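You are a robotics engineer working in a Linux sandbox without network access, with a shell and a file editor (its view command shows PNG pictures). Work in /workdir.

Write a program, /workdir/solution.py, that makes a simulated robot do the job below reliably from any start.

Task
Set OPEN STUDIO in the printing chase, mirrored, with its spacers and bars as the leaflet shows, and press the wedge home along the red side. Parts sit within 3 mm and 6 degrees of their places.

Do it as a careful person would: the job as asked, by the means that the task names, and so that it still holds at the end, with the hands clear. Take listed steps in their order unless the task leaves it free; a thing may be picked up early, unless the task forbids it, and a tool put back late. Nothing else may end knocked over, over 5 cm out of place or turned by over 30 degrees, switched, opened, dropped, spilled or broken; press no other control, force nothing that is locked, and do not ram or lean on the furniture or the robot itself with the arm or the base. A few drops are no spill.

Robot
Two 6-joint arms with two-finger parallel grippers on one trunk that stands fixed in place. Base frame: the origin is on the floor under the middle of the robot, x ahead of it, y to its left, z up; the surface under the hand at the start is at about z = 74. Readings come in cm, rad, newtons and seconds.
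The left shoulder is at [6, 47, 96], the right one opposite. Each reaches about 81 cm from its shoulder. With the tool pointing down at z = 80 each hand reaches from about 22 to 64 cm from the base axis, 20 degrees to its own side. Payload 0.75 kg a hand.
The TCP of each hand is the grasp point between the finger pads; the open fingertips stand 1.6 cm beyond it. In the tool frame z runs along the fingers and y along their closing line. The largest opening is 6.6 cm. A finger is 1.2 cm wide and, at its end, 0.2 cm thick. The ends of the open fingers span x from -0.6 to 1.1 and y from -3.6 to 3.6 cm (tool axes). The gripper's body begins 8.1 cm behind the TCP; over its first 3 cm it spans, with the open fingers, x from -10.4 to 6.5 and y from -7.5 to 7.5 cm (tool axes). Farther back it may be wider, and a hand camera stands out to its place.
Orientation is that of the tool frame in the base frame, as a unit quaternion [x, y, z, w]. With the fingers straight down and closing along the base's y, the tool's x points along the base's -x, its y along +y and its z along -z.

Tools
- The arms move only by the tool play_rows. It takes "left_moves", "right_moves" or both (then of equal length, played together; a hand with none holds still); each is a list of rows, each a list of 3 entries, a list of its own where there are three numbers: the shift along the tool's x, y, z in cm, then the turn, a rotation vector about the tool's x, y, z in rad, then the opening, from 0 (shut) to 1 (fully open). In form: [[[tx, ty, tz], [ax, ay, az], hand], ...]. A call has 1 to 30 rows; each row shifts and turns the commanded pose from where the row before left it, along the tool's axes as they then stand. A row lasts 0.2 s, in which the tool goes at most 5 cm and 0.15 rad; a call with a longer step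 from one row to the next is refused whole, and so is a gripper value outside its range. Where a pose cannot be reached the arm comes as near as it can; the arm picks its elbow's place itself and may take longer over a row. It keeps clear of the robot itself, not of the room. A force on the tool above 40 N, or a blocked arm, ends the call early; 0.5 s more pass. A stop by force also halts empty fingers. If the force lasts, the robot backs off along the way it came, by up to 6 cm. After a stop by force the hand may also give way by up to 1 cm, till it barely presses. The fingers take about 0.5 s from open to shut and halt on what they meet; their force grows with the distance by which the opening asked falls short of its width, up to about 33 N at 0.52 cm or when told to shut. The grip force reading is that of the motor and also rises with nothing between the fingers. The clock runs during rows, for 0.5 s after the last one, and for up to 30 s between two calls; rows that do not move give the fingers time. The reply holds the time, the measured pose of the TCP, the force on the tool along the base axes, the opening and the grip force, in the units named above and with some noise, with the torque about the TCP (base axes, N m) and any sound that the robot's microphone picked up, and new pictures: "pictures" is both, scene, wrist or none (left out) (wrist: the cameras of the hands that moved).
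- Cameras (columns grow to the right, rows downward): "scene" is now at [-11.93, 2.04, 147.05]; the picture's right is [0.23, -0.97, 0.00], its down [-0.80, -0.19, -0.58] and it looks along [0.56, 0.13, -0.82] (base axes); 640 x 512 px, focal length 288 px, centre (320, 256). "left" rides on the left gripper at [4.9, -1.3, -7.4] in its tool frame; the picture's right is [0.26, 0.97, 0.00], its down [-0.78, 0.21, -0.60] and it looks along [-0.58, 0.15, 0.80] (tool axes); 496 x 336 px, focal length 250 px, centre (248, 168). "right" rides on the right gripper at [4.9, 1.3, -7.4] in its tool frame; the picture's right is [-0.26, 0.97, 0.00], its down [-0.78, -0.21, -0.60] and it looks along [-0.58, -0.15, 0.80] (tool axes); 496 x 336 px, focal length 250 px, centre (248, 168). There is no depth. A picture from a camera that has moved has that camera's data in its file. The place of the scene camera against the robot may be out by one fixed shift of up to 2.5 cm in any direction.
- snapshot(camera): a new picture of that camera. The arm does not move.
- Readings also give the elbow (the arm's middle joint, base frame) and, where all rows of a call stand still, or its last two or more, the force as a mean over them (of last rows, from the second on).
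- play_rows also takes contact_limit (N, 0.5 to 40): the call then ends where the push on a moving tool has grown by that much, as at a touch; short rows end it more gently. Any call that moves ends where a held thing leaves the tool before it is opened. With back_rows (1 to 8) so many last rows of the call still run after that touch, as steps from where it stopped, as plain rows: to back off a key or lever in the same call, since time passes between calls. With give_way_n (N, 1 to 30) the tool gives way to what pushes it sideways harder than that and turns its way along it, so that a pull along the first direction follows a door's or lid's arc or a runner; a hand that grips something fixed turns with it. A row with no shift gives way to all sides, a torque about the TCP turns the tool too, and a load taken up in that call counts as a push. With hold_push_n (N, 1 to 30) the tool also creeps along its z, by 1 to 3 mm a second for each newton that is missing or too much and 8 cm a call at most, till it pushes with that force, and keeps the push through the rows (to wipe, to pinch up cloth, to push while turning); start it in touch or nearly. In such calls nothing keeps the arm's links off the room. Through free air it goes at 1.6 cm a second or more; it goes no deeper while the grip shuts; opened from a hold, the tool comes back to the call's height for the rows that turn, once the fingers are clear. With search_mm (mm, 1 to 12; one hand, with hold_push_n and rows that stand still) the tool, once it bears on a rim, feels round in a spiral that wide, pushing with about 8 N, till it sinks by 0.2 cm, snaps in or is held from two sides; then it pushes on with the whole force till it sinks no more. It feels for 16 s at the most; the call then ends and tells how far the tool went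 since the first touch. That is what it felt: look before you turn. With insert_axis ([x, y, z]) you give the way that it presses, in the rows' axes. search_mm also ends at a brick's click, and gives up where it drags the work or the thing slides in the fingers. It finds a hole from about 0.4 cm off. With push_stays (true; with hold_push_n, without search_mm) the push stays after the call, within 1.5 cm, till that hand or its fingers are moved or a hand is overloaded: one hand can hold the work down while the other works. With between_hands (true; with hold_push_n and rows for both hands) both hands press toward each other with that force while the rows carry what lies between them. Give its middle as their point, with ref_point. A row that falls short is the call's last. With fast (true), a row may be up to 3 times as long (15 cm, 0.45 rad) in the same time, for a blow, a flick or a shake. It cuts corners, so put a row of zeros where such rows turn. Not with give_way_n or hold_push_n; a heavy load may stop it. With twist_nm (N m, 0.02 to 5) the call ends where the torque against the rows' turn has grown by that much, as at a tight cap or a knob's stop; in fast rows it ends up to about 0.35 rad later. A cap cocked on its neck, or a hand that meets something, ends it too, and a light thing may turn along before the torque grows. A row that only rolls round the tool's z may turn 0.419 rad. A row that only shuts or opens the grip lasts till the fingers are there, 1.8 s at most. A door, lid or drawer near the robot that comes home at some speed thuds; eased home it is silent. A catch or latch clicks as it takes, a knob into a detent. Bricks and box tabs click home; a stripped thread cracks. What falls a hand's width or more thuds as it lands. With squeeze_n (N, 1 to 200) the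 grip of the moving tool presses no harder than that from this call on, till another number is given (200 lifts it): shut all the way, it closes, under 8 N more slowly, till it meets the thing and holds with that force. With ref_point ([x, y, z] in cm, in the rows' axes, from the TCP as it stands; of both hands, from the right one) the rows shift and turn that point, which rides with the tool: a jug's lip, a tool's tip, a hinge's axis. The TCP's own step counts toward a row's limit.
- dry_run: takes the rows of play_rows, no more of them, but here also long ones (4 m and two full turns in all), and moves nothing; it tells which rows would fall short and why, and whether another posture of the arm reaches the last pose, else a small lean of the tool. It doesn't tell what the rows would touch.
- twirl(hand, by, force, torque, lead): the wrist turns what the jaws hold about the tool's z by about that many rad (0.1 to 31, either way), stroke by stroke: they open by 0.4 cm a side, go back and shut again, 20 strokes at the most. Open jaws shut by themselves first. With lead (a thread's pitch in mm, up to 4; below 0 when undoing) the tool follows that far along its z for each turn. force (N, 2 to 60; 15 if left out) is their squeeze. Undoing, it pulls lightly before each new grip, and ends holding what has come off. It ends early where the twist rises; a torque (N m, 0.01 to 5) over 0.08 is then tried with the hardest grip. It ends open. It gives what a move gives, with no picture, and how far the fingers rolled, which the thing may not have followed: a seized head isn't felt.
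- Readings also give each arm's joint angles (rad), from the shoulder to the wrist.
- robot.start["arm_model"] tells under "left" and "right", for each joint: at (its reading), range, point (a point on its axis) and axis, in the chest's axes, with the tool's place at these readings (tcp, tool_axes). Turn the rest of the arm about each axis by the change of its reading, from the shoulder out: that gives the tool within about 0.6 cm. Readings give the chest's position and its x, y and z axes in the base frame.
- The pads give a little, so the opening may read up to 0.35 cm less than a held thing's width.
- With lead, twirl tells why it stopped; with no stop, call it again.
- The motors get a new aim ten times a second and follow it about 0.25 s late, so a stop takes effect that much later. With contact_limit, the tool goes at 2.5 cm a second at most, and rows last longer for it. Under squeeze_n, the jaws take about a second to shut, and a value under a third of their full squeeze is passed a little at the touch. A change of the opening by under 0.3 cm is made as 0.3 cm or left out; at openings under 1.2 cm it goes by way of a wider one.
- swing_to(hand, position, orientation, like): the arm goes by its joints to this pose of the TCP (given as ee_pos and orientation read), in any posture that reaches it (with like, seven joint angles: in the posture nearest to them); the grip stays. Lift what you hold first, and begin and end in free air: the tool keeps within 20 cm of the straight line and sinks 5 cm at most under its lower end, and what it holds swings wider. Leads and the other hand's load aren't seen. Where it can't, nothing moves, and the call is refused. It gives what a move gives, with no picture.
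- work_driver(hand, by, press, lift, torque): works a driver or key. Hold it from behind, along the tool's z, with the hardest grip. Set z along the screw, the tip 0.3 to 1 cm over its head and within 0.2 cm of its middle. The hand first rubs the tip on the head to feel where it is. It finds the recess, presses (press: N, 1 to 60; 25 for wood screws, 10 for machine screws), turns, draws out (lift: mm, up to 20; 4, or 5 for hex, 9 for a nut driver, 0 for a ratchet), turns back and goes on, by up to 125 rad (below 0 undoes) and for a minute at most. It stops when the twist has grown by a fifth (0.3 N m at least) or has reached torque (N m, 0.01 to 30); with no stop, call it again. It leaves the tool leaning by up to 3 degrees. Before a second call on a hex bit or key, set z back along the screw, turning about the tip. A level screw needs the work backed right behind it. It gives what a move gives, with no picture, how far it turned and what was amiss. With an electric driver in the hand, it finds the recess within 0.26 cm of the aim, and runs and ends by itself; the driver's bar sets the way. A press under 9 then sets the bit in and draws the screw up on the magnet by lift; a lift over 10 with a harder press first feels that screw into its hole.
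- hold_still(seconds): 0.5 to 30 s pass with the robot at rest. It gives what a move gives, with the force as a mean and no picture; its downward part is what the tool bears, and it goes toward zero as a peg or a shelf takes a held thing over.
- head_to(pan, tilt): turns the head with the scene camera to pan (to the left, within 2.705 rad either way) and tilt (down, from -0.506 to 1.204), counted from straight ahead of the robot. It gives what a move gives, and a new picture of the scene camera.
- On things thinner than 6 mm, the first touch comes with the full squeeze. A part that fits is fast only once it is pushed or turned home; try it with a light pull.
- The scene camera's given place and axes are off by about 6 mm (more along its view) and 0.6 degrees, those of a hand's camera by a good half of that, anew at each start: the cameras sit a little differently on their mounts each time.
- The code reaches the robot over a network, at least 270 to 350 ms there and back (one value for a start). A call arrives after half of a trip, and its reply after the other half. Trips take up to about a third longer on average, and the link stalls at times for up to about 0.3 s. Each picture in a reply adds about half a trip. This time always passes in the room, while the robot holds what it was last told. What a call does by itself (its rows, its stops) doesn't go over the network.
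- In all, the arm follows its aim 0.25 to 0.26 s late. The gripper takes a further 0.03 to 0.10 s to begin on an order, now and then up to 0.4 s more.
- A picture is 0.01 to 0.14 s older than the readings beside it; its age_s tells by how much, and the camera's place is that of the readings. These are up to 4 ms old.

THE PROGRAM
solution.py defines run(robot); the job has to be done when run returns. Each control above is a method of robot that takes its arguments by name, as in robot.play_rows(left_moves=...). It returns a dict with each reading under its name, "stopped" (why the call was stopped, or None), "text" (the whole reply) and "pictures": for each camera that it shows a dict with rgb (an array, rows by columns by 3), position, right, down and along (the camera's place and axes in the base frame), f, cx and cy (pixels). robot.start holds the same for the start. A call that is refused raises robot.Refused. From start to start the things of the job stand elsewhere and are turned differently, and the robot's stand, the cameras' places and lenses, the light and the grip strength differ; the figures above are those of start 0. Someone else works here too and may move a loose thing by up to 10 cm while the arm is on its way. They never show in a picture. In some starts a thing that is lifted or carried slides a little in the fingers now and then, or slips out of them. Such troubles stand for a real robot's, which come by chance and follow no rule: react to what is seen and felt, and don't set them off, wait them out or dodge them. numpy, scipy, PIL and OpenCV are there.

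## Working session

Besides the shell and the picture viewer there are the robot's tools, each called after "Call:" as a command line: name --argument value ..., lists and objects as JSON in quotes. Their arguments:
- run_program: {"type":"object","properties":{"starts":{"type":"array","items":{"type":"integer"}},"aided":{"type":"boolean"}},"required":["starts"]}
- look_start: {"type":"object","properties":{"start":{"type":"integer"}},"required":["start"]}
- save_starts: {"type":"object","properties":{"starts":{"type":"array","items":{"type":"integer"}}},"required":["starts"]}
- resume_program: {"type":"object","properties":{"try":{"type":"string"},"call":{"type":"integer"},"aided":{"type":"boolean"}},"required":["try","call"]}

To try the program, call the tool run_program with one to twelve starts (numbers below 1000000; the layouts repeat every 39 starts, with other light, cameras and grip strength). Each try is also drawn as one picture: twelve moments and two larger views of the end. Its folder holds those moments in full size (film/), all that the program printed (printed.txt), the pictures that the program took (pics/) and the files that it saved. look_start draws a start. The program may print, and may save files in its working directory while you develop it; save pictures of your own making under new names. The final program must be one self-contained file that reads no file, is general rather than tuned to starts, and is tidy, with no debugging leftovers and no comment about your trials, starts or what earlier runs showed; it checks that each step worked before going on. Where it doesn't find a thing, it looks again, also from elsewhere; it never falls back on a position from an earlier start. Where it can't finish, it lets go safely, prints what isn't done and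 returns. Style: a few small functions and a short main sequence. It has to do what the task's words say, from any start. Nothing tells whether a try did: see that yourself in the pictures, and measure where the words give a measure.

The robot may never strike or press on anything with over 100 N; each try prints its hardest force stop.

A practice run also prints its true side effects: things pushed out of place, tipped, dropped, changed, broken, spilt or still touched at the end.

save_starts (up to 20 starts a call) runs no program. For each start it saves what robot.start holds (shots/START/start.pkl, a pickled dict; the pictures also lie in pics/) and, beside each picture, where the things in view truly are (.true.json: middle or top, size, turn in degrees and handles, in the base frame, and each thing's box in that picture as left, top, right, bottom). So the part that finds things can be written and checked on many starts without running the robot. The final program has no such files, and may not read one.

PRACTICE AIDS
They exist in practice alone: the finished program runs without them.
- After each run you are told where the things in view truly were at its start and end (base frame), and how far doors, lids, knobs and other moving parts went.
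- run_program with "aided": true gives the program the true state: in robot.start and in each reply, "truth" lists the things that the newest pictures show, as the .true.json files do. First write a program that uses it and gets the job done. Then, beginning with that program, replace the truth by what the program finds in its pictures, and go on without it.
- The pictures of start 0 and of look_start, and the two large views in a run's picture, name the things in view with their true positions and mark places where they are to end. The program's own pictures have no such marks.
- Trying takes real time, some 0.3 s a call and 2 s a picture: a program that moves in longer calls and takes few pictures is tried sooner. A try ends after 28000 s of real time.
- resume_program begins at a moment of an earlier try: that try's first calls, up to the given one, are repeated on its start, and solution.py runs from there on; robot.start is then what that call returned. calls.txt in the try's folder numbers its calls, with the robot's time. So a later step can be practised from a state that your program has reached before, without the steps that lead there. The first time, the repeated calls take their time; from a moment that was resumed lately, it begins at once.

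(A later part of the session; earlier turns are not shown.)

View /workdir/v/a.png

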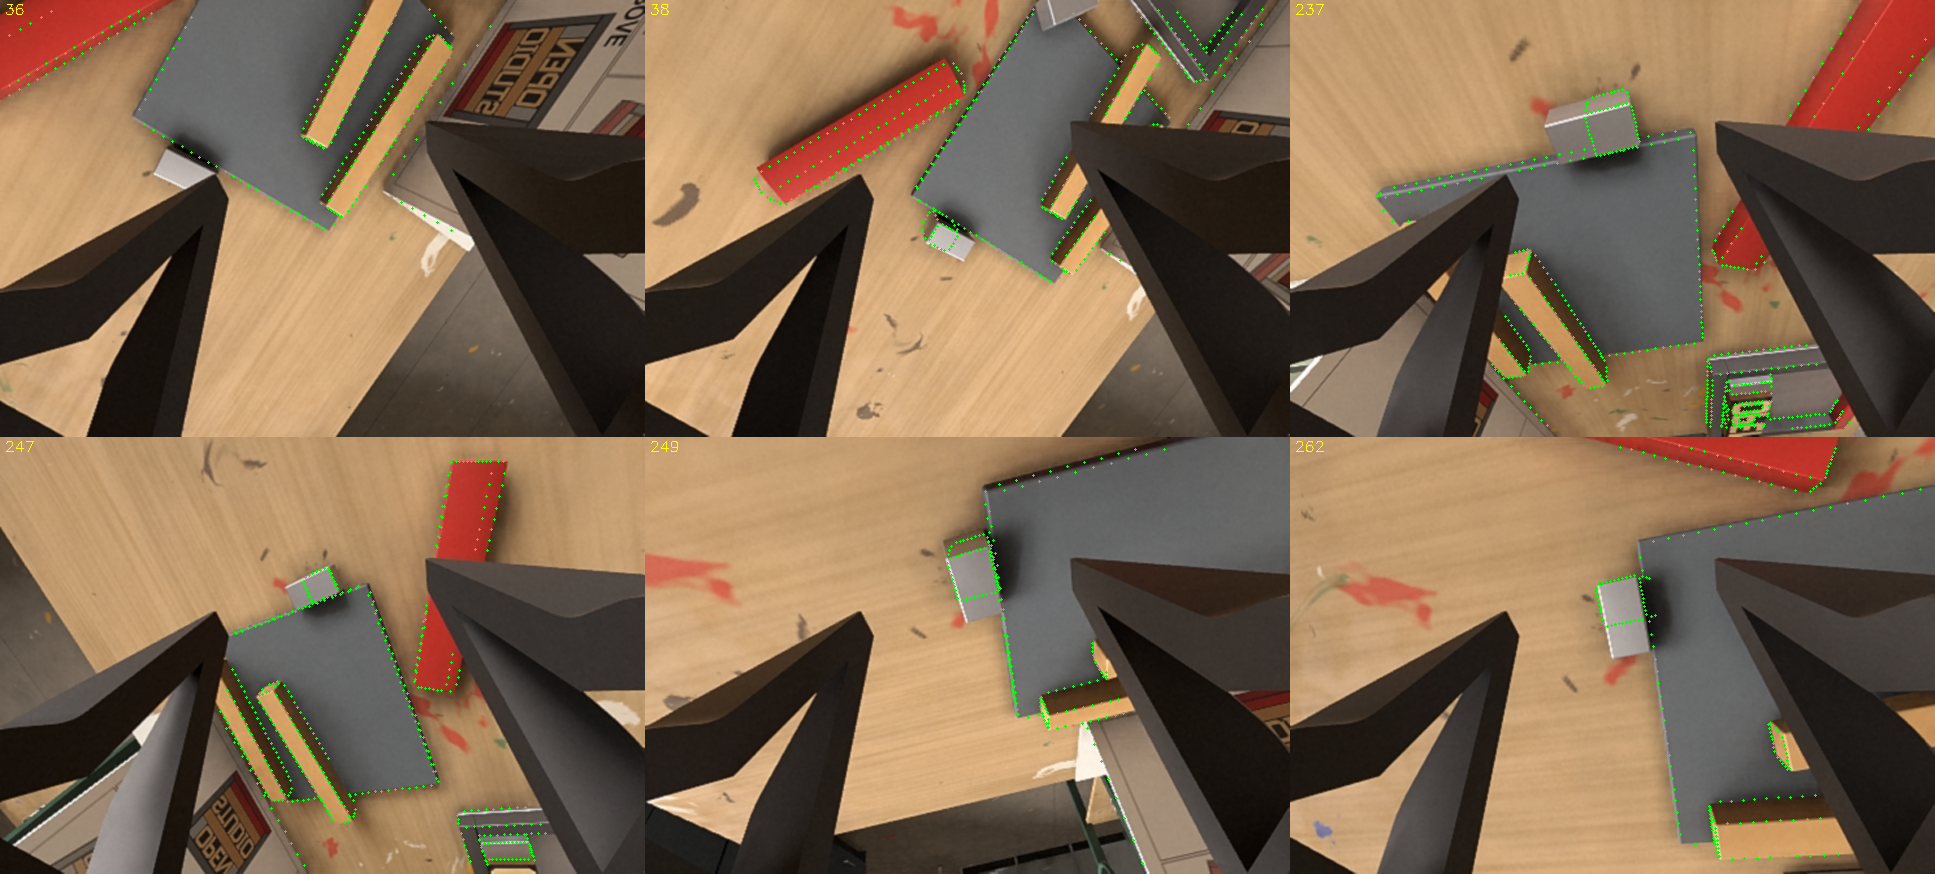

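```bash
cd /workdir && cat src/p3_vision.py
```

```text
# ---------------------------------------------------------------- fitting shapes to a picture

@dataclass
class Match:
    pose: np.ndarray
    score: float            # share of the visible edges that the picture bears out
    count: int              # edge points in view
    weight: np.ndarray      # information matrix of a twist of the pose
    pull: np.ndarray        # gradient that goes with it


class Picture:
    """A hand camera's picture, with the camera's pose and the pixels that the fingers leave clear."""

    def __init__(self, data, pose):
        self.pose, self.focal = pose, data["f"]
        self.centre = np.array([data["cx"], data["cy"]]) - 0.5
        self.image = cv2.GaussianBlur(np.float32(data["rgb"]), (0, 0), 0.6)
        self.log = np.log(self.image + 20)
        self.clear = np.zeros(self.image.shape[:2], np.float32)
        self.clear[3:-3, 3:-3] = 1
        self.colours, self.slopes = {"light": self.log[..., 0].copy()}, {}

    @property
    def eye(self):
        return self.pose[:3, 3]

    def project(self, points):
        local = (points - self.eye) @ self.pose[:3, :3]
        return local[..., :2] / np.maximum(local[..., 2:], 0.2) * self.focal + self.centre

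    def sample(self, layer, pixels):
        flat = np.float32(np.clip(pixels, -9, 9999))[(None,) * (3 - pixels.ndim)]
        values = cv2.remap(layer, flat, None, cv2.INTER_LINEAR) if flat.size else np.zeros(0)
        return values.reshape(pixels.shape[:-1] + layer.shape[2:])

    def mask_fingers(self, hand_pose, width):
        knuckle = [(x, y, z) for x, z in ((-2, -4), (2.0, -3.8), (2.4, -4.4), (2.7, -7)) for y in (0.6, 2.9)]
        for part in (finger_section(0) + finger_section(8), knuckle):
            for points in both_fingers(part, width):
                hull = cv2.convexHull(np.int32(np.round(self.project(apply(hand_pose, points)))))
                cv2.fillConvexPoly(self.clear, hull, 0)
        self.clear = cv2.erode(self.clear, np.ones((7, 7)))

    def sort_colours(self, table):
        """Rate each pixel for the colours of the things, against the log colour of the table."""
        red, green, blue = np.moveaxis(self.log - table, -1, 0)

        def ramp(value, low, high):
            return np.float32(np.clip((value - low) / (high - low), 0, 1))
        reddish, grey = ramp(red - green, 0.15, 0.4), ramp(blue - red, 0.1, 0.4) * ramp(red - green, 0.15, 0)
        self.colours |= {"red": reddish, "grey": grey, "frame": grey + 2 * reddish,
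                         "steel": 1.3 * ramp(blue, -0.45, 0.65) * ramp(blue - red, 0.05, 0.3),
                         "paper": ramp(blue - red, 0, 0.3),
                         "wood": ramp(red, -0.7, 0.3) * ramp(blue - red, 0.3, 0.1) * ramp(red - green, 0.35, 0.2),
                         "brown": ramp(red - green, 0.07, 0.15) * ramp(red - green, 0.45, 0.3) * ramp(red, -0.9, -0.5),
                         "dark": ramp(red, -0.25, -0.55) * ramp(red - green, 0.45, 0.3)}

    def slope(self, colour, blur):
        """Gradient of a colour's layer, scaled so that a step of one gives one."""
        if (colour, blur) not in self.slopes:
            soft = cv2.GaussianBlur(self.colours[colour], (0, 0), blur)
            self.slopes[colour, blur] = np.dstack(np.gradient(soft)[::-1]) * 2.5 * np.hypot(blur, 1)
        return self.slopes[colour, blur]

    def sees(self, points, solids):
        """Which points lie in the clear part of the picture with none of the solids in front."""
        seen = self.sample(self.clear, self.project(points)) > 0.99
        seen[seen] = ~solids.hide(self.eye, points[seen])
        return seen


class Solids:
    """The boxes of some shapes at their poses, for tests of sight and of clearance."""

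    def __init__(self, placed):
        boxes = [(inv(pose), box) for shape, pose in placed for box in shape.boxes]
        self.frames = np.array([frame for frame, _ in boxes]).reshape(-1, 4, 4)
        self.low, self.high = np.array([box for _, box in boxes]).reshape(-1, 2, 1, 3).swapaxes(0, 1)

    def hide(self, eye, points):
        origin = apply(self.frames, eye[None])
        rays = apply(self.frames, points) - origin + 1e-9
        a, b = (self.low + 0.03 - origin) / rays, (self.high - 0.03 - origin) / rays
        enter, leave = np.minimum(a, b).max(2), np.maximum(a, b).min(2)
        return ((enter < leave) & (enter < 1) & (leave > 0)).any(0)

    def distance(self, points):
        """Distance of each point from the nearest box; below zero inside one."""
        local = apply(self.frames, points)
        beyond = np.maximum(self.low - local, local - self.high)
        return (norm(np.maximum(beyond, 0), axis=2) + np.minimum(beyond.max(2), 0)).min(0, initial=99)


def edge_points(picture, shape, pose, others, spacing=4):
    """Visible points on a shape's edges, in its own frame, with their edges' directions and tones."""
    sight = apply(inv(pose), picture.eye) - shape.start
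    left, right = (sight * shape.left).sum(1), (sight * shape.right).sum(1)
    tone = shape.tone * (right < 0)
    if shape.colour_at(pose) in LIT:
        tone = 1.0 * (shape.left @ pose[2, :3] > 0.7) - (shape.right @ pose[2, :3] > 0.7)
    used = (left > np.maximum(right, 0)) & ((shape.tone >= 0) | (right < 0) | (tone != 0))
    start, span, tone = shape.start[used], (shape.end - shape.start)[used], tone[used]
    length = norm(picture.project(apply(pose, start + span)) - picture.project(apply(pose, start)), axis=1)
    counts = np.where(length > 3, np.clip((length - 2) // spacing, 1, 24), 0).astype(int)
    edge = np.repeat(np.arange(len(counts)), counts)
    along = (np.arange(len(edge)) - (np.cumsum(counts) - counts)[edge] + 1) / (counts[edge] + 1)
    points = start[edge] + along[:, None] * span[edge]
    seen = picture.sees(apply(pose, points), Solids(others + [(shape, pose)]))
    return points[seen], span[edge][seen], tone[edge][seen]


def edge_pixels(picture, pose, points, spans):
    """Pixels of edge points, and unit normals there that point to the left of the edges."""
    pixels = picture.project(apply(pose, points))
    along = picture.project(apply(pose, points + 0.01 * spans)) - pixels
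    return pixels, along[:, ::-1] * (1, -1) / (norm(along, axis=1, keepdims=True) + 1e-9)


def edge_offsets(picture, pixels, normals, tones, reach):
    """Distance along each normal to the likeliest sharp edge in the picture, and that edge's strength."""
    steps = np.arange(-reach - 3.5, reach + 3.6, 0.5)
    line = pixels[:, None] + steps[:, None] * normals[:, None]
    aside = (normals[:, ::-1] * (1.2, -1.2))[:, None]
    profile = sum(picture.sample(picture.image, line + k * aside) for k in (-1, 0, 1)) / 3
    change = profile[:, 2:] - profile[:, :-2]
    slope = norm(change, axis=2) * (change.sum(2) * tones[:, None] >= 0)
    before, peak, after = slope[:, 4:-6], slope[:, 5:-5], slope[:, 6:-4]
    sharpness = peak - np.minimum(slope[:, :-10], slope[:, 10:])
    strength = np.minimum(sharpness / (norm(profile[:, 6:-6], axis=2) + 40) / 0.06, 1)
    strength *= (peak > before) & (peak >= after) & (strength > 0.25)
    offset = (steps[6:-6] + 0.25 * (before - after) / np.minimum(before - 2 * peak + after, -1e-6)) * (strength > 0)
    best = np.arange(len(pixels)), (strength * np.exp(-1.4 * (offset / reach) ** 2)).argmax(1)
    return offset[best], strength[best]


def edge_jacobian(picture, pose, points, normals):
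    """Shift of each edge point along its normal, in pixels, for a twist of the pose."""
    arms = points @ pose[:3, :3].T
    local = (arms + pose[:3, 3] - picture.eye) @ picture.pose[:3, :3]
    slope = np.c_[normals, -(normals * local[:, :2]).sum(1) / local[:, 2]] * picture.focal / local[:, 2:]
    slope = slope @ picture.pose[:3, :3].T
    return np.c_[slope, np.cross(arms, slope)]


def point_shares(spans):
    """Weights for edge points by which the short edges of a long thing have a say, too."""
    shares = 1 / np.sqrt((spans[:, None] == spans).all(2).sum(1))
    return shares / shares.sum()


def outline_rating(picture, shape, poses, points, spans, tones, blur):
    """How well the steps in a shape's colour follow its outline, for each of several poses."""
    normals = np.float32(edge_pixels(picture, poses[0], points, spans)[1] * tones[:, None])
    pixels = np.clip(picture.project(apply(poses, points)) + 0.5, 0, np.array(picture.clear.shape[::-1]) - 1)
    column, row = np.moveaxis(pixels.astype(int), -1, 0)
    steps = (picture.slope(shape.colour_at(poses[0]), blur)[row, column] * normals).sum(2)
    return np.where(picture.clear[row, column], np.tanh(steps / 0.45), 0.15) @ point_shares(spans)


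def outline_points(picture, shape, pose, others):
    points, spans, tones = edge_points(picture, shape, pose, others, 5)
    chosen = np.nonzero(tones)[0]
    chosen = chosen[::1 + len(chosen) // 100]
    return points[chosen], spans[chosen], tones[chosen]


def coarse_search(picture, shape, guess, spread, others):
    """The pose, drawn with the given covariance, whose outline lies best on the picture's colours."""
    root, draws = np.linalg.cholesky(spread), np.zeros((1, 6))
    for scale, count in ((1.2, 900), (0.5, 40), (0.25, 30), (0.12, 30), (0.06, 20)):
        best = nudged(guess, root @ draws[0])
        points, spans, tones = outline_points(picture, shape, best, others)
        if len(points) < 6:
            break
        slopes = edge_jacobian(picture, best, points, edge_pixels(picture, best, points, spans)[1]) @ root
        blur = np.clip(2 ** np.round(np.log2(0.4 * scale * norm(slopes, axis=1).mean())), 1, 8)
        draws = np.r_[draws, np.repeat(draws, count, 0) + RANDOM.normal(0, scale, (count * len(draws), 6))]
        rating = outline_rating(picture, shape, nudged(guess, draws @ root.T), points, spans, tones, blur)
        draws = draws[np.argsort(0.004 * (draws ** 2).sum(1) - rating)[:10]]
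    return nudged(guess, root @ draws[0])


def fit(picture, shape, guess, spread, others=(), search=True, start=None):
    """Fit a shape's edges to the picture, from a guess of its pose with the given covariance.

    A seventh unknown takes up how far blur makes the bright side of each edge swell.
    """
    others, prior = list(others), np.diag([0, 0, 0, 0, 0, 0, 0.3 ** -2])
    prior[:6, :6] = inv(spread)
    pose = coarse_search(picture, shape, guess, spread, others) if search else guess if start is None else start
    for reach in (3, 3, 2, 2):
        points, spans, tones = edge_points(picture, shape, pose, others)
        if len(points) < 8:
            return Match(guess, 0.0, len(points), np.zeros((6, 6)), np.zeros(6))
        pixels, normals = edge_pixels(picture, pose, points, spans)
        offsets, strengths = edge_offsets(picture, pixels, normals, tones * (shape.colour_at(pose) == "light"), reach)
        slopes = np.c_[edge_jacobian(picture, pose, points, normals), tones]
        away, rest = np.r_[twist_between(guess, pose), 0], offsets
        for _ in range(4):
            trust = strengths / (1 + (rest / (0.3 * reach)) ** 2) * 4 / (1 + len(points) / 60)
            weight = slopes.T @ (slopes * trust[:, None])
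            step = np.linalg.solve(weight + prior, slopes.T @ (trust * offsets) - prior @ away)
            rest = offsets - slopes @ step
        pose = nudged(pose, step[:6])
    score = point_shares(spans) @ (np.minimum(2 * strengths, 1) * np.exp(-(rest / 1.1) ** 4))
    weight = weight[:6, :6] - np.outer(weight[6, :6], weight[6, :6]) / (weight[6, 6] + prior[6, 6])
    return Match(pose, score, len(points), weight, slopes[:, :6].T @ (trust * rest))


def glyph_likeness(picture, shape, pose, others=()):
    """Correlation of a letter's face with the picture; None if it is no letter or too little of the face shows."""
    if shape.glyph is None:
        return None
    rows, columns = shape.glyph.shape
    cells = grid(np.arange(rows) - (rows - 1) / 2, np.arange(columns) - (columns - 1) / 2)[:, ::-1] * PIXEL
    points, sight = apply(pose, np.c_[cells, np.full(len(cells), FACE)]), picture.eye - pose[:3, 3]
    seen = picture.sees(points, Solids(others))
    if seen.mean() < 0.55 or sight @ pose[:3, 2] < 0.4 * norm(sight):
        return None
    shades = picture.sample(picture.image, picture.project(points[seen]))[:, 0]
    return np.corrcoef(shades + RANDOM.normal(0, 2, len(shades)), shape.glyph.ravel()[seen])[0, 1]


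def colour_likeness(picture, shape, pose, others=()):
    """How much of its colour a thing's visible surface has; fairly much if too little of it shows."""
    steps = (-0.7, -0.35, 0, 0.35, 0.7)
    faces = np.vstack([np.roll(grid(steps, steps, (-1, 1)), k, 1) for k in range(3)])
    colour = {"light": "dark", "frame": "red"}.get(shape.colour_at(pose), shape.colour_at(pose))
    if colour in LIT:
        faces = faces[np.trunc(faces) @ pose[2, :3] > 0.5]
    if shape.colour == "frame":
        faces = grid(steps, (-0.92,), (1,))
    points = apply(pose, faces[(faces[:, 2] < 1) | (shape.glyph is None)] * shape.half)
    points = points[picture.sees(points, Solids(list(others) + [(shape, pose)]))]
    if len(points) < 3 or colour == "paper":
        return 0.7
    return min(picture.sample(picture.colours[colour], picture.project(points)).mean() / 0.45, 1)


def belief(picture, shape, match, others):
    """How well a match is borne out by the edges, the glyph and the colour together, from 0 to 1."""
    outline = outline_points(picture, shape, match.pose, list(others))
    if match.count < 12 or len(outline[0]) < 4:
        return 0.0
    likeness = glyph_likeness(picture, shape, match.pose, others)
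    if likeness is not None:
        return min(match.score + 0.15, 2 * likeness - 0.85)
    contrast = min(outline_rating(picture, shape, match.pose[None], *outline, 1)[0] / 0.75, 1)
    colour = colour_likeness(picture, shape, match.pose, others)
    return min((match.score + contrast) * (colour + 1) / 4, 0.6 + match.count / 80)


# ---------------------------------------------------------------- spotting things anywhere in a picture

def top_views(picture, layer, centre, reach, cell, angles):
    """A level square round the centre as seen from above, turned by each angle, with its frame."""
    size = int(2 * reach / cell)
    camera = np.array([[picture.focal, 0, picture.centre[0]], [0, picture.focal, picture.centre[1]], Z])
    for angle in angles:
        frame = shift(centre) @ turn(Z, angle) @ shift(-reach, -reach, 0)
        warp = camera @ (inv(picture.pose) @ frame)[:3, [0, 1, 3]] * (cell, cell, 1)
        yield frame, cv2.warpPerspective(layer, warp, (size, size), flags=cv2.INTER_LINEAR | cv2.WARP_INVERSE_MAP)


def peaks(rating, least, count=12):
    rows, columns = np.nonzero((rating > least) & (rating == cv2.dilate(rating, np.ones((5, 5)))))
    best = np.argsort(-rating[rows, columns])[:count]
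    return zip(rating[rows, columns][best], np.c_[columns, rows][best])


def best_apart(spots, apart, count):
    """The best of the spots (rating, kind, pose), no two of them close together."""
    kept = []
    for spot in sorted(spots, key=lambda spot: -spot[0]):
        if len(kept) < count and all(norm(spot[2][:2, 3] - other[2][:2, 3]) > apart for other in kept):
            kept.append(spot)
    return kept


def spot_letters(picture, centre, reach):
    """Likely upright letters, by the correlation of their faces with top views."""
    spots, layer = [], np.dstack([picture.image[..., 0], picture.colours["dark"] * picture.clear, picture.clear])
    level = (*centre[:2], TABLE + MAT_HEIGHT / 2 + 2 * FACE)
    for frame, view in top_views(picture, layer, level, reach, PIXEL, rad(np.arange(0, 180, 10))):
        dark, clear = (cv2.blur(view[..., k], (15, 21), anchor=(0, 0)) for k in (1, 2))
        shades, gate = view[..., 0].copy(), (dark > 0.08) & (dark < 0.8) & (clear > 0.85)
        for kind in LETTER_WIDTH:
            glyph = SHAPES[kind].glyph
            for flip in range(2 // len(SHAPES[kind].alike)):
                rating = cv2.matchTemplate(shades, np.rot90(glyph, 2 * flip).copy(), cv2.TM_CCOEFF_NORMED)
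                for value, cell in peaks(rating * gate[:len(rating), :rating.shape[1]], 0.5):
                    middle = (cell + (np.array(glyph.shape[::-1]) - 1) / 2) * PIXEL
                    spots.append((value, kind, frame @ shift(*middle, -FACE) @ turn(Z, np.pi * flip)))
    return best_apart(spots, 1.8, 18)


def spot_boxes(picture, kind, rest, centre, reach):
    """Likely places of a box-like thing that rests in a given way, by the steps in its colour round its top."""
    shape, spots = SHAPES[kind], []
    half = np.abs(rest[:3, :3]) @ shape.half
    cell, colour = max(0.17, half[:2].max() / 24), shape.colour_at(rest)
    a, b = np.round(half[:2] / cell).astype(int)
    level = (*centre[:2], TABLE + 2 * half[2] + (MAT_HEIGHT / 2 if shape.radius < 8 else 0))
    layer = np.dstack([picture.colours[colour], picture.clear])
    layer = cv2.GaussianBlur(layer, (0, 0), max(0.3, 0.6 * cell * picture.focal / norm(picture.eye - level)))
    slack = np.ones((2 * int((0.35 if colour in LIT else 0.75) / cell) + 1,) * 2)
    for frame, view in top_views(picture, layer, level, reach, cell, rad(np.arange(0, 180, 5 if a + b > 24 else 10))):
        clear, rating = view[..., 1] > 0.9, 0
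        for axis, window, offset in ((0, (2 * a - 1, 1), b), (1, (1, 2 * b - 1), a)):
            for sign in (1, -1):
                steps = np.where(clear, np.tanh(sign * np.gradient(view[..., 0], axis=axis) / 0.18), 0.2)
                rating += np.roll(cv2.dilate(cv2.blur(steps, window), slack), sign * offset, axis) / 4
        filling = cv2.blur(np.where(clear, view[..., 0], 0.25), (2 * a - 1, 2 * b - 1))
        rating = cv2.GaussianBlur(np.float32(rating * np.minimum(filling / 0.5, 1)), (0, 0), len(slack) / 3)
        spots += [(value, kind, frame @ shift(*(spot * cell), -half[2]) @ rest) for value, spot in peaks(rating, 0.25)]
    return best_apart(spots, 1.0, 3 if shape.radius > 8 else 6)


def spotting_spread(picture, shape, pose):
    """Covariance of a pose that comes from a top view: sure across the line of sight only."""
    sight, spread = pose[:3, 3] - picture.eye, np.zeros((6, 6))
    loose = 0.3 if shape.colour == "grey" else 1
    spread[:3, :3] = np.diag([1, 1, loose ** 4]) * (0.1 + 0.045 * shape.radius) ** 2
    spread[:3, :3] += np.outer(sight, sight) * (0.025 * loose) ** 2
    angles = np.minimum(0.5 / np.maximum(np.roll(shape.half, 1), np.roll(shape.half, 2)), 0.2)
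    squeeze = np.diag([loose, loose, 0.6]) @ pose[:3, :3] * angles
    spread[3:, 3:] = squeeze @ squeeze.T
    return spread


def readings(kind, pose):
    """The kinds and poses that a thing could be mistaken for."""
    shape = SHAPES[kind]
    if shape.glyph is not None and pose[2, 2] > 0.7:
        return [(other, pose @ flip) for other in LETTER_WIDTH
                for flip in (UPRIGHT, HALF_TURN)[:2 // len(SHAPES[other].alike)]]
    if kind == "wedge" and abs(pose[2, 2]) > 0.7:
        return [(kind, pose), (kind, pose @ turn(X, np.pi))]
    if kind in ("chase", "wedge") or shape.glyph is not None:
        return [(kind, pose), (kind, pose @ turn(np.eye(3)[np.abs(pose[2, :3]).argmax()], np.pi))]
    return [(kind, pose)]


def recognise(picture, kind, pose, others, search=True):
    """Fit the likeliest readings of a spot; gives the belief, kind and match of the best one."""
    def likeness(kind, pose):
        return glyph_likeness(picture, SHAPES[kind], pose, others)
    shape, results = SHAPES[kind], []
    spread = spotting_spread(picture, shape, pose)
    if search:
        pose = fit(picture, shape, pose, spread, others).pose
    choices = readings(kind, pose)
    if len(choices) > 2:
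        choices.sort(key=lambda choice: -(likeness(*choice) or 0))
    for kind, pose in choices[:3]:
        match = fit(picture, SHAPES[kind], pose, spread, others, search=kind == "chase")
        results.append((belief(picture, SHAPES[kind], match, others), kind, match))
    return max(results, key=lambda result: result[0] + 2 * (likeness(result[1], result[2].pose) or 0.9))
```

```bash
cd /workdir && cat src/p2_shapes.py; cat off.py; grep -n '!' runs/041_start0/log.txt | cut -c1-190 | sed -n 1,40p
```

```text
# ---------------------------------------------------------------- shapes of the things

TABLE, MAT_HEIGHT = 74.0, 0.8
INNER, FLOOR, RIM = np.array([6.95, 5.95]), -0.45, 0.8      # the chase's well, from its middle
LETTER_WIDTH = dict(O=2.7, P=2.4, E=2.1, N=2.8, S=2.2, T=2.3, U=2.5, D=2.6, I=1.3, A=2.9, R=3.0)
FACE, SHOULDER = 1.15, 0.93                                 # heights over a letter's middle
LIT = ("steel", "wood", "brown")                            # colours of things known by their bright top
PIXEL = 0.16                                                # of a glyph's bitmap
UPRIGHT, HALF_TURN = np.eye(4), turn(Z, np.pi)


def rectangle(x, y):
    return [(-x, -y), (x, -y), (x, y), (-x, y)]


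def glyph_loops(letter):
    """Outline (anticlockwise) and hole of a mirrored glyph, seen from above."""
    a, b, c, t = LETTER_WIDTH[letter] / 2 - 0.08, 1.57, 0.41, 0.63
    i, j, h = a - t, b - t, t / 2
    bowl = [(i, -0.44), (i, -b), (a, -b), (a, b), (c - a, b), (-a, b - c), (-a, c - 0.44), (c - a, -0.44)]
    half = {
        "O": [(c - a, -b), (a - c, -b), (a, c - b), (a, b - c)],
        "N": [(-a, -b), (0.75 - a, -b), (i, 0.56), (i, -b), (a, -b)],
        "I": [(-a, -b), (a, -b), (a, -1.12), (h, -1.12), (h, 1.12), (a, 1.12)],
        "S": [(h - a, -b), (a - h, -b), (a, h - b), (a, -t), (i, -t), (i, -j), (-i, -j), (-i, -h), (a - h, -h),
              (a, 0), (a, b - h)]}
    whole = {
        "P": bowl,
        "R": bowl + [(-0.87, -0.44), (-a, -b), (0.7 - a, -b), (-0.16, -0.44)],
        "D": [(0.57 - a, -b), (a, -b), (a, b), (0.57 - a, b), (-a, 1), (-a, -1)],
        "E": [(-a, -b), (a, -b), (a, b), (-a, b), (-a, j), (i, j), (i, h), (-0.57, h), (-0.57, -h), (i, -h),
              (i, -j), (-a, -j)],
        "T": [(-h, -b), (h, -b), (h, j), (a, j), (a, b), (-a, b), (-a, j), (-h, j)],
        "U": [(c - a, -b), (a - c, -b), (a, c - b), (a, b), (i, b), (i, -j), (-i, -j), (-i, b), (-a, b),
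              (-a, c - b)],
        "A": [(-a, -b), (-i, -b), (-i, -0.69), (i, -0.69), (i, -b), (a, -b), (a, j), (i, b), (-i, b), (-a, j)]}
    outline = whole.get(letter) or half[letter] + [(-x, -y) for x, y in half[letter]]
    low = dict(O=-j, D=-j, P=0.19, R=0.19, A=-0.06).get(letter)
    return [outline] + ([] if low is None else [[(-i, low), (-i, j), (i, j), (i, low)]])


def loop_edges(outline, z, tone=0):
    """Edges as (start, end, normal of the face on their left, of the other face, tone).

    The tone is +1 or -1 where the left is stronger or weaker in the shape's colour than what lies behind.
    """
    return [((*a, z), (*b, z), Z, -Z, tone) for a, b in zip(outline, outline[1:] + outline[:1])]


def prism_edges(outline, low, high, tone=1):
    edges, ends = [], np.array(outline, float)
    sides = np.cross(np.c_[np.roll(ends, -1, 0) - ends, np.zeros(len(ends))], Z)
    for k, (a, side) in enumerate(zip(ends, sides)):
        b, side, before = ends[(k + 1) % len(ends)], side / norm(side), sides[k - 1] / norm(sides[k - 1])
        for start, end, left, right in (((*a, high), (*b, high), Z, side), ((*a, low), (*b, low), side, -Z),
                                        ((*a, high), (*a, low), side, before)):
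            edges += [(start, end, left, right, tone), (end, start, right, left, tone)]
    return edges


class Shape:
    """A rigid model: edges to look for, solid boxes, a colour, and the turns that leave it as it is."""

    def __init__(self, size, colour, edges=None, boxes=None, alike=(UPRIGHT, HALF_TURN), glyph=None):
        self.half, self.colour, self.alike, self.glyph = np.array(size) / 2, colour, np.array(alike), glyph
        edges = edges or prism_edges(rectangle(*self.half[:2]), -self.half[2], self.half[2])
        self.start, self.end, self.left, self.right, self.tone = (np.array(a, float) for a in zip(*edges))
        self.boxes = np.array(boxes or [(-self.half, self.half)], float)
        self.corners = grid(*[(-1, 1)] * 3) * self.half
        self.radius = norm(self.half)

    def colour_at(self, pose):
        """A letter that has fallen over shows its brown body instead of its face."""
        return "brown" if self.glyph is not None and pose[2, 2] < 0.7 else self.colour

    def height(self, pose):
        """How far the thing reaches above and below its middle."""
        return np.abs(pose[..., 2, :3]) @ self.half


def letter_shape(letter):
    a, loops = LETTER_WIDTH[letter] / 2, glyph_loops(letter)
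    edges = prism_edges(rectangle(a, 1.7), -FACE, SHOULDER, -1) + sum((loop_edges(l, FACE, 1) for l in loops), [])
    boxes = [((-a, -1.7, -FACE), (a, 1.7, SHOULDER)), ((0.08 - a, -1.57, 0), (a - 0.08, 1.57, FACE))]
    size = np.array([int(2 * a / PIXEL), 21])
    bitmap = np.zeros(size[::-1] * 8, np.uint8)
    cv2.fillPoly(bitmap, [np.int32(np.round((np.array(l) / PIXEL + size / 2) * 8 - 0.5)) for l in loops], 255)
    glyph = cv2.GaussianBlur(cv2.resize(np.float32(bitmap), size, interpolation=cv2.INTER_AREA), (0, 0), 0.5)
    alike = (UPRIGHT, HALF_TURN) if letter in "OINS" else (UPRIGHT,)
    return Shape((2 * a, 3.4, 2.3), "light", edges, boxes, alike, glyph)


def wedge_shape():
    profile = [(-0.5, -1.35), (0.5, -1.35), (0.7, -0.7), (0.7, 1.35), (-0.7, 1.35), (-0.7, -0.7)]
    edges = [(*np.roll(edge[:4], 1, 1), 1) for edge in prism_edges(profile, -6.8, 6.8)]
    boxes = [((-6.8, -0.5, -1.35), (6.8, 0.5, 1.35)), ((-6.8, -0.7, -0.7), (6.8, 0.7, 1.35))]
    return Shape((13.6, 1.4, 2.7), "red", edges, boxes)


def chase_shape():
    """A floor and four walls, chamfered inside; the red wall is at -y."""
    (a, b), (c, d), chamfer = INNER + 1.2, INNER, 0.2
    lip, foot = loop_edges(rectangle(c, d)[::-1], RIM - chamfer), loop_edges(rectangle(c, d), FLOOR)
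    red = [(*lip[2][:3], Y, 1), (lip[2][1], lip[2][0], Y, Z, 0), (*foot[0][:4], -1)]
    edges = prism_edges(rectangle(a, b), -RIM, RIM) + lip[:2] + lip[3:] + foot[1:] + red
    boxes = [((-a, -b, -RIM), (a, b, FLOOR))]
    for c, d, top in ((c, d, RIM - chamfer), (c + chamfer, d + chamfer, RIM)):
        boxes += [((-a, -b, -RIM), (-c, b, top)), ((c, -b, -RIM), (a, b, top)),
                  ((-a, -b, -RIM), (a, -d, top)), ((-a, d, -RIM), (a, b, top))]
    return Shape((2 * a, 2 * b, 2 * RIM), "frame", edges, boxes, (UPRIGHT,))


def leaflet_shape():
    """The leaning sheet with its stand, as a flight of thin boxes."""
    low, high = (-5.6, -14.8), (1.8, 14.8)
    corners = [(-21, *low), (21, *low), (21, *high), (-21, *high)]
    front = np.cross(X, np.subtract(corners[2], corners[1]))
    edges = [(a, b, front, -front, 1) for a, b in zip(corners, corners[1:] + corners[:1])]
    steps = np.linspace(low, high, 9)
    boxes = [((-21, a[0], a[1]), (21, b[0] + 0.4, b[1])) for a, b in zip(steps, steps[1:])]
    return Shape((42, 11.5, 29.6), "paper", edges, boxes + [((-18, -2, -14.8), (18, 5.75, 8))], (UPRIGHT,))


def rolls(axis, count):
    return [flip @ turn(axis, 2 * np.pi * k / count) for k in range(count) for flip in (UPRIGHT, HALF_TURN)]


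SHAPES = {letter: letter_shape(letter) for letter in LETTER_WIDTH} | {
    "spacer": Shape((1.8, 3.4, 1.7), "steel", alike=rolls(Y, 2)),
    "bar": Shape((13.6, 1.7, 1.7), "wood", alike=rolls(X, 4)),
    "wedge": wedge_shape(),
    "chase": chase_shape(),
    "letter board": Shape((22, 15, MAT_HEIGHT), "grey"),
    "bar board": Shape((17, 15, MAT_HEIGHT), "grey"),
    "leaflet": leaflet_shape()}


# ---------------------------------------------------------------- shape of the hand

OPENING, TIP, TIP_MIDDLE = 6.6, 1.585, 0.35     # widest gap; z of the fingertips and x of their middle
FROM_TIPS = shift(-TIP_MIDDLE, 0, -TIP)         # the hand's pose as seen from between its fingertips


def finger_section(rise):
    """Corners of a finger's cross-section at a height over its tip; y counts from its inner face."""
    inner, outer = 0.092 * rise, 0.21 + 0.428 * min(rise, 6)
    back, front = -0.14 - 0.344 * rise, 0.84 + 0.204 * rise
    return [(x, y, TIP - rise) for x in (back, front) for y in (inner, outer)]


def both_fingers(points, width):
    points = np.array(points, float) + Y * width / 2
    return points, points * (1, -1, 1)


def fingertip_shape():
    """The outline that the open fingertips show to their own camera."""
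    (back, _, front, outer), (back_up, _, _, outer_up) = finger_section(0), finger_section(3)
    left, right = both_fingers([back_up, back, back, front, outer, outer_up], OPENING)
    ends = np.r_[left[::-1], right].reshape(-1, 2, 3)
    return Shape((2, 8, 4), "light", [(a, b, -Z, Z, -1) for a, b in ends], [(Z * 9, Z * 10)])


@functools.lru_cache(64)
def hand_balls(width):
    """Balls (x, y, z, radius) that fill the hand: fingers, rails, bracket, camera and wrist."""
    corners = np.array([finger_section(rise) for rise in (0, 0.4, 0.8, 1.3, 2, 2.8, 3.7, 4.7, 6, 7.5, 9)])
    finger = np.r_[corners.reshape(-1, 3), (corners[:, :2] + corners[:, 2:]).reshape(-1, 3) / 2]
    fingers = np.vstack(both_fingers(finger, width))
    body = [(grid((-2.4, 0.4), np.linspace(-6.2, 6.2, 7), (-9.5, -11.5)), 1.8),
            (grid((-8.6, -6.6, -4.6), (-0.8, 0.8), (-9.7, -12)), 2.1),
            (grid((3, 5), (-1.8, 0, 1.8), (-9.2, -11.5)), 2.0),
            (grid((0,), (0,), (-14, -17, -20)), 4.5)]
    return np.vstack([np.c_[points, np.full(len(points), size)] for points, size in [(fingers, 0)] + body])


FINGERTIPS = fingertip_shape()
HAND_CORNERS = np.r_[grid((-2.4, 0.4), (-6.2, 6.2), (-9.5,)), grid((-8.6, 5), (-1.5, 1.5), (-9.4,))]
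HAND = Shape((1, 1, 1), "dark", boxes=[(ball[:3] - ball[3] - 0.8, ball[:3] + ball[3] + 0.8) for ball in hand_balls(3)])
"""offline helpers: exec the source parts, load recorded runs"""
import sys,glob,pickle,json,time,cv2,numpy as np
sys.path.insert(0,'/workdir');import build
exec(compile(build.source()+open('/workdir/src/dev.py').read(),'sol','exec'))
def load(run):
    run=run if run.startswith('/') else '/workdir/runs/'+run
    calls=pickle.load(open(run+'/rec.pkl','rb'));files={n:sorted(glob.glob(f'{run}/pics/*_{n}.png'),key=lambda f:int(f.split('/')[-1].split('_')[0])) for n in ('left','right','scene')}
    for name,kw,r in calls:
        for n,p in r['pictures'].items():
            p['file']=files[n].pop(0)
    return calls
class Lazy(dict):
    def __missing__(s,k):
        if k=='rgb': return cv2.imread(s['file'])[...,::-1].copy()
        raise KeyError(k)
def reply(c):
    r=dict(c[2]);r['pictures']={n:Lazy(p) for n,p in r['pictures'].items()};return r
class Fake:
    def __init__(s,calls): s.start=reply(calls[0])
def draw(picture,placed,scale=2,colour=(0,255,0),base=None):
    im=base if base is not None else cv2.resize(np.uint8(np.clip(picture.image,0,255))[...,::-1],None,fx=scale,fy=scale,interpolation=cv2.INTER_CUBIC).copy()
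    for k,(sh,pose) in enumerate(placed):
        pts,_,_=edge_points(picture,sh,pose,placed[:k]+placed[k+1:],3)
        for p in picture.project(apply(pose,pts)): cv2.circle(im,tuple(int(v) for v in (p+.5)*scale),1,colour,-1)
    return im
def tile(ims,cols,path):
    ims=list(ims)+[ims[0]*0]*(-len(ims)%cols);cv2.imwrite(path,np.vstack([np.hstack(ims[i:i+cols]) for i in range(0,len(ims),cols)]))
def pictures(run):
    calls=load(run);robot=Fake(calls);world=World(robot);hands={h.name:h for h in world.hands};out=[]
    for n,h in hands.items(): h.study(robot.start['pictures'][n])
    for k,c in enumerate(calls):
        if not c[2]['pictures'] or k==0: continue
        r=reply(c);n=list(r['pictures'])[0];h=hands[n];h.read(r);p=h.study(r['pictures'][n])
        ray=p.pose[:3,:3]@(0,-.22,.975);p.aimed=p.eye+ray*(75-p.eye[2])/ray[2];out.append(p)
    return out
def zoom(p,shape,pose,others=(),size=380,raw=False):
    pts,sp,to=edge_points(p,shape,pose,list(others));px,nm=edge_pixels(p,pose,pts,sp);off,st=edge_offsets(p,px,nm,to,2)
    c=p.project(apply(pose,shape.corners));lo,hi=c.min(0),c.max(0);mid=(lo+hi)/2;s=size/((hi-lo).max()+14)
    A=np.array([[s,0,size/2-s*mid[0]],[0,s,size/2-s*mid[1]]]);im=cv2.warpAffine(np.uint8(np.clip(p.image,0,255))[...,::-1].copy(),A,(size,size),flags=cv2.INTER_CUBIC)
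    if not raw:
        for q,o,t in zip(px,off,st): cv2.circle(im,tuple(int(round(v)) for v in A@np.r_[q,1]),1,(255,0,255) if t<.25 else (0,255,0) if abs(o)<.9 else (255,255,0),-1)
    return im
class Run:
    def __init__(s,run):
        s.name=run;s.calls=load(run);s.snaps={n['call']:n for n in pickle.load(open(f'/workdir/runs/{run}/snaps.pkl','rb'))}
    def picture(s,call,before=False):
        n=s.snaps[call];hp=n['hand_before' if before else 'hand_pose'];p=Picture(reply(s.calls[call])['pictures'][n['hand']],hp@n['mount']);p.mask_fingers(hp,n['width']);p.sort_colours(n['wood']);return p
    def things(s,call,before=False):
        n=s.snaps[call];g=n['grasp_before' if before else 'grasp']
        return [(k,sl,(n['hand_before' if before else 'hand_pose']@g if h and g is not None else P),h,pl) for k,sl,P,h,pl in n['before' if before else 'things']]
    def overlay(s,call,scale=1,raw=False):
        p=s.picture(call);im=draw(p,[] if raw else [(SHAPES[k],P) for k,_,P,_,_ in s.things(call)],scale);cv2.putText(im,str(call),(4,14),0,.5,(0,255,255),1);return im
def world_at(run,call):
    C=pickle.load(open(f'/workdir/runs/{run}/rec.pkl','rb'));K=pickle.load(open(f'/workdir/runs/{run}/checks.pkl','rb'))
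    class R: start=C[call][2]
    return restore(R,K[call])
265:  43 !chase (52.73,3.80,74.80 y-90.6 t0.2) (37.00,3.80,74.79 y-90.7 t0.2)
317:  59 !chase (47.22,3.90,74.81 y-90.2 t0.2) (37.00,3.80,74.79 y-90.7 t0.2)
357:  83 !chase (36.87,3.63,74.80 y-90.7 t0.1) (37.00,3.80,74.79 y-90.7 t0.2)
371:  98 !gauge spacer#20 1.73 1.80
421: 125 !examine spacer#20 0.95 0.94 [-0.01  0.01  0.04  0.01  0.02 -0.  ]
422: 125 !set spacer#20 right 1.52 [-0.24 -0.32  0.04 -0.    0.   -0.01] True true(-0.1,-0.4,0.0 y-1 t0) ch[36.5, 3.8]-90
479: 159 !examine O#4 0.89 0.90 [ 0.03  0.01  0.11 -0.   -0.01 -0.  ]
480: 159 !set O#4 left 0.60 [-0.17 -0.15  0.08  0.   -0.    0.01] True true(-0.1,-0.2,0.1 y0 t0) ch[36.5, 3.8]-90
535: 183 !examine P#14 0.89 0.88 [ 0.01  0.02  0.06 -0.01  0.01  0.  ]
536: 183 !set P#14 left 0.47 [-0.18 -0.17  0.06  0.   -0.    0.01] True true(-0.1,-0.2,0.1 y0 t0) ch[36.5, 3.8]-90
614: 209 !examine E#6 0.85 0.86 [ 0.01  0.01  0.08 -0.   -0.01  0.  ]
615: 209 !set E#6 left 2.03 [-0.15 -0.1   0.07 -0.   -0.    0.  ] True true(-0.1,-0.1,0.1 y0 t0) ch[36.5, 3.8]-90
630: 219 !trouble the N does not sit in the fingers as it should
731: 254 !examine N#13 0.85 0.86 [ 0.02 -0.01  0.08 -0.   -0.03  0.  ]
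732: 254 !set N#13 left 0.30 [-0.16 -0.08  0.06  0.   -0.   -0.  ] True true(-0.0,-0.0,0.1 y-1 t0) ch[36.5, 3.8]-90
756: 264 !gauge spacer#16 1.73 1.80
776: 281 !trouble the spacer cannot be set with this grip
796: 290 !stage spacer#16 (41.30,-10.37,74.82 y178.4 t8.8) right 3.94 (30.70,17.80,74.95 y178.4 t0.0)
835: 316 !trouble no room for the fingers beside the spacer
902: 342 !examine spacer#16 0.90 0.88 [-0.02  0.    0.08 -0.03  0.01  0.  ]
903: 342 !set spacer#16 left 1.16 [-0.25 -0.34  0.05  0.    0.    0.  ] True true(-0.1,-0.2,0.1 y89 t90) ch[36.5, 3.8]-90
967: 370 !examine bar#17 0.93 0.96 [-0.02 -0.02  0.07 -0.01 -0.01 -0.  ]
968: 370 !set bar#17 right 1.50 [ 0.08 -1.34  0.04  0.   -0.    0.  ] True true(0.1,-1.3,0.0 y0 t0) ch[36.5, 3.8]-90
986: 384 !pushed bar#17 [-0.05 -0.21 -0.01 -0.    0.    0.  ] True true(0.0,-0.2,0.0 y0 t0) ch[36.5, 3.8]-90
1053: 411 !examine S#12 0.85 0.87 [-0.02 -0.02  0.12 -0.05  0.01  0.  ]
1054: 411 !set S#12 left 1.85 [-0.17 -0.32  0.06 -0.   -0.   -0.01] True true(-0.2,-0.4,0.1 y-1 t0) ch[36.5, 3.8]-90
1055: 411 !stage T#9 (66.75,28.21,75.15 y95.9 t0.0) left 4.92 (48.20,45.80,75.25 y-84.1 t0.0)
1065: 421 !trouble the left hand has met something
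1066: 421 !stage T#9 (66.75,28.22,75.15 y95.7 t0.0) left 5.69 (48.20,45.80,75.25 y95.7 t0.0)
1174: 466 !examine T#9 0.77 0.74 [ 0.05  0.01  0.14 -0.   -0.06  0.01]
1175: 466 !set T#9 left 1.55 [-0.16 -0.27  0.06  0.    0.    0.01] True true(-0.2,-0.3,0.1 y0 t0) ch[36.5, 3.8]-90
1276: 493 !examine U#8 0.82 0.82 [-0.02 -0.01  0.1  -0.    0.02 -0.  ]
1277: 493 !set U#8 left 1.35 [-0.32 -0.5   0.06  0.   -0.    0.02] True true(-0.3,-0.4,0.1 y0 t0) ch[36.5, 3.8]-90
1362: 521 !examine D#5 0.86 0.86 [ 0.04 -0.01  0.1   0.   -0.01  0.  ]
1363: 521 !set D#5 left 1.35 [-0.21 -0.19  0.07  0.   -0.    0.  ] True true(-0.2,-0.2,0.1 y0 t0) ch[36.5, 3.8]-90
1443: 546 !examine I#10 0.88 0.88 [0.   0.01 0.06 0.   0.01 0.  ]
1444: 546 !set I#10 left 2.00 [-0.12 -0.46  0.06  0.   -0.   -0.01] True true(-0.1,-0.4,0.1 y0 t0) ch[36.5, 3.8]-91
1541: 573 !examine O#11 0.79 0.79 [-0.03  0.02  0.11  0.02  0.    0.  ]
1542: 573 !set O#11 left 1.35 [-0.11 -0.59  0.07  0.    0.   -0.01] True true(-0.1,-0.6,0.1 y1 t0) ch[36.5, 3.8]-91
1618: 603 !examine bar#18 0.89 0.95 [-0.02  0.    0.02 -0.01  0.04 -0.  ]
```

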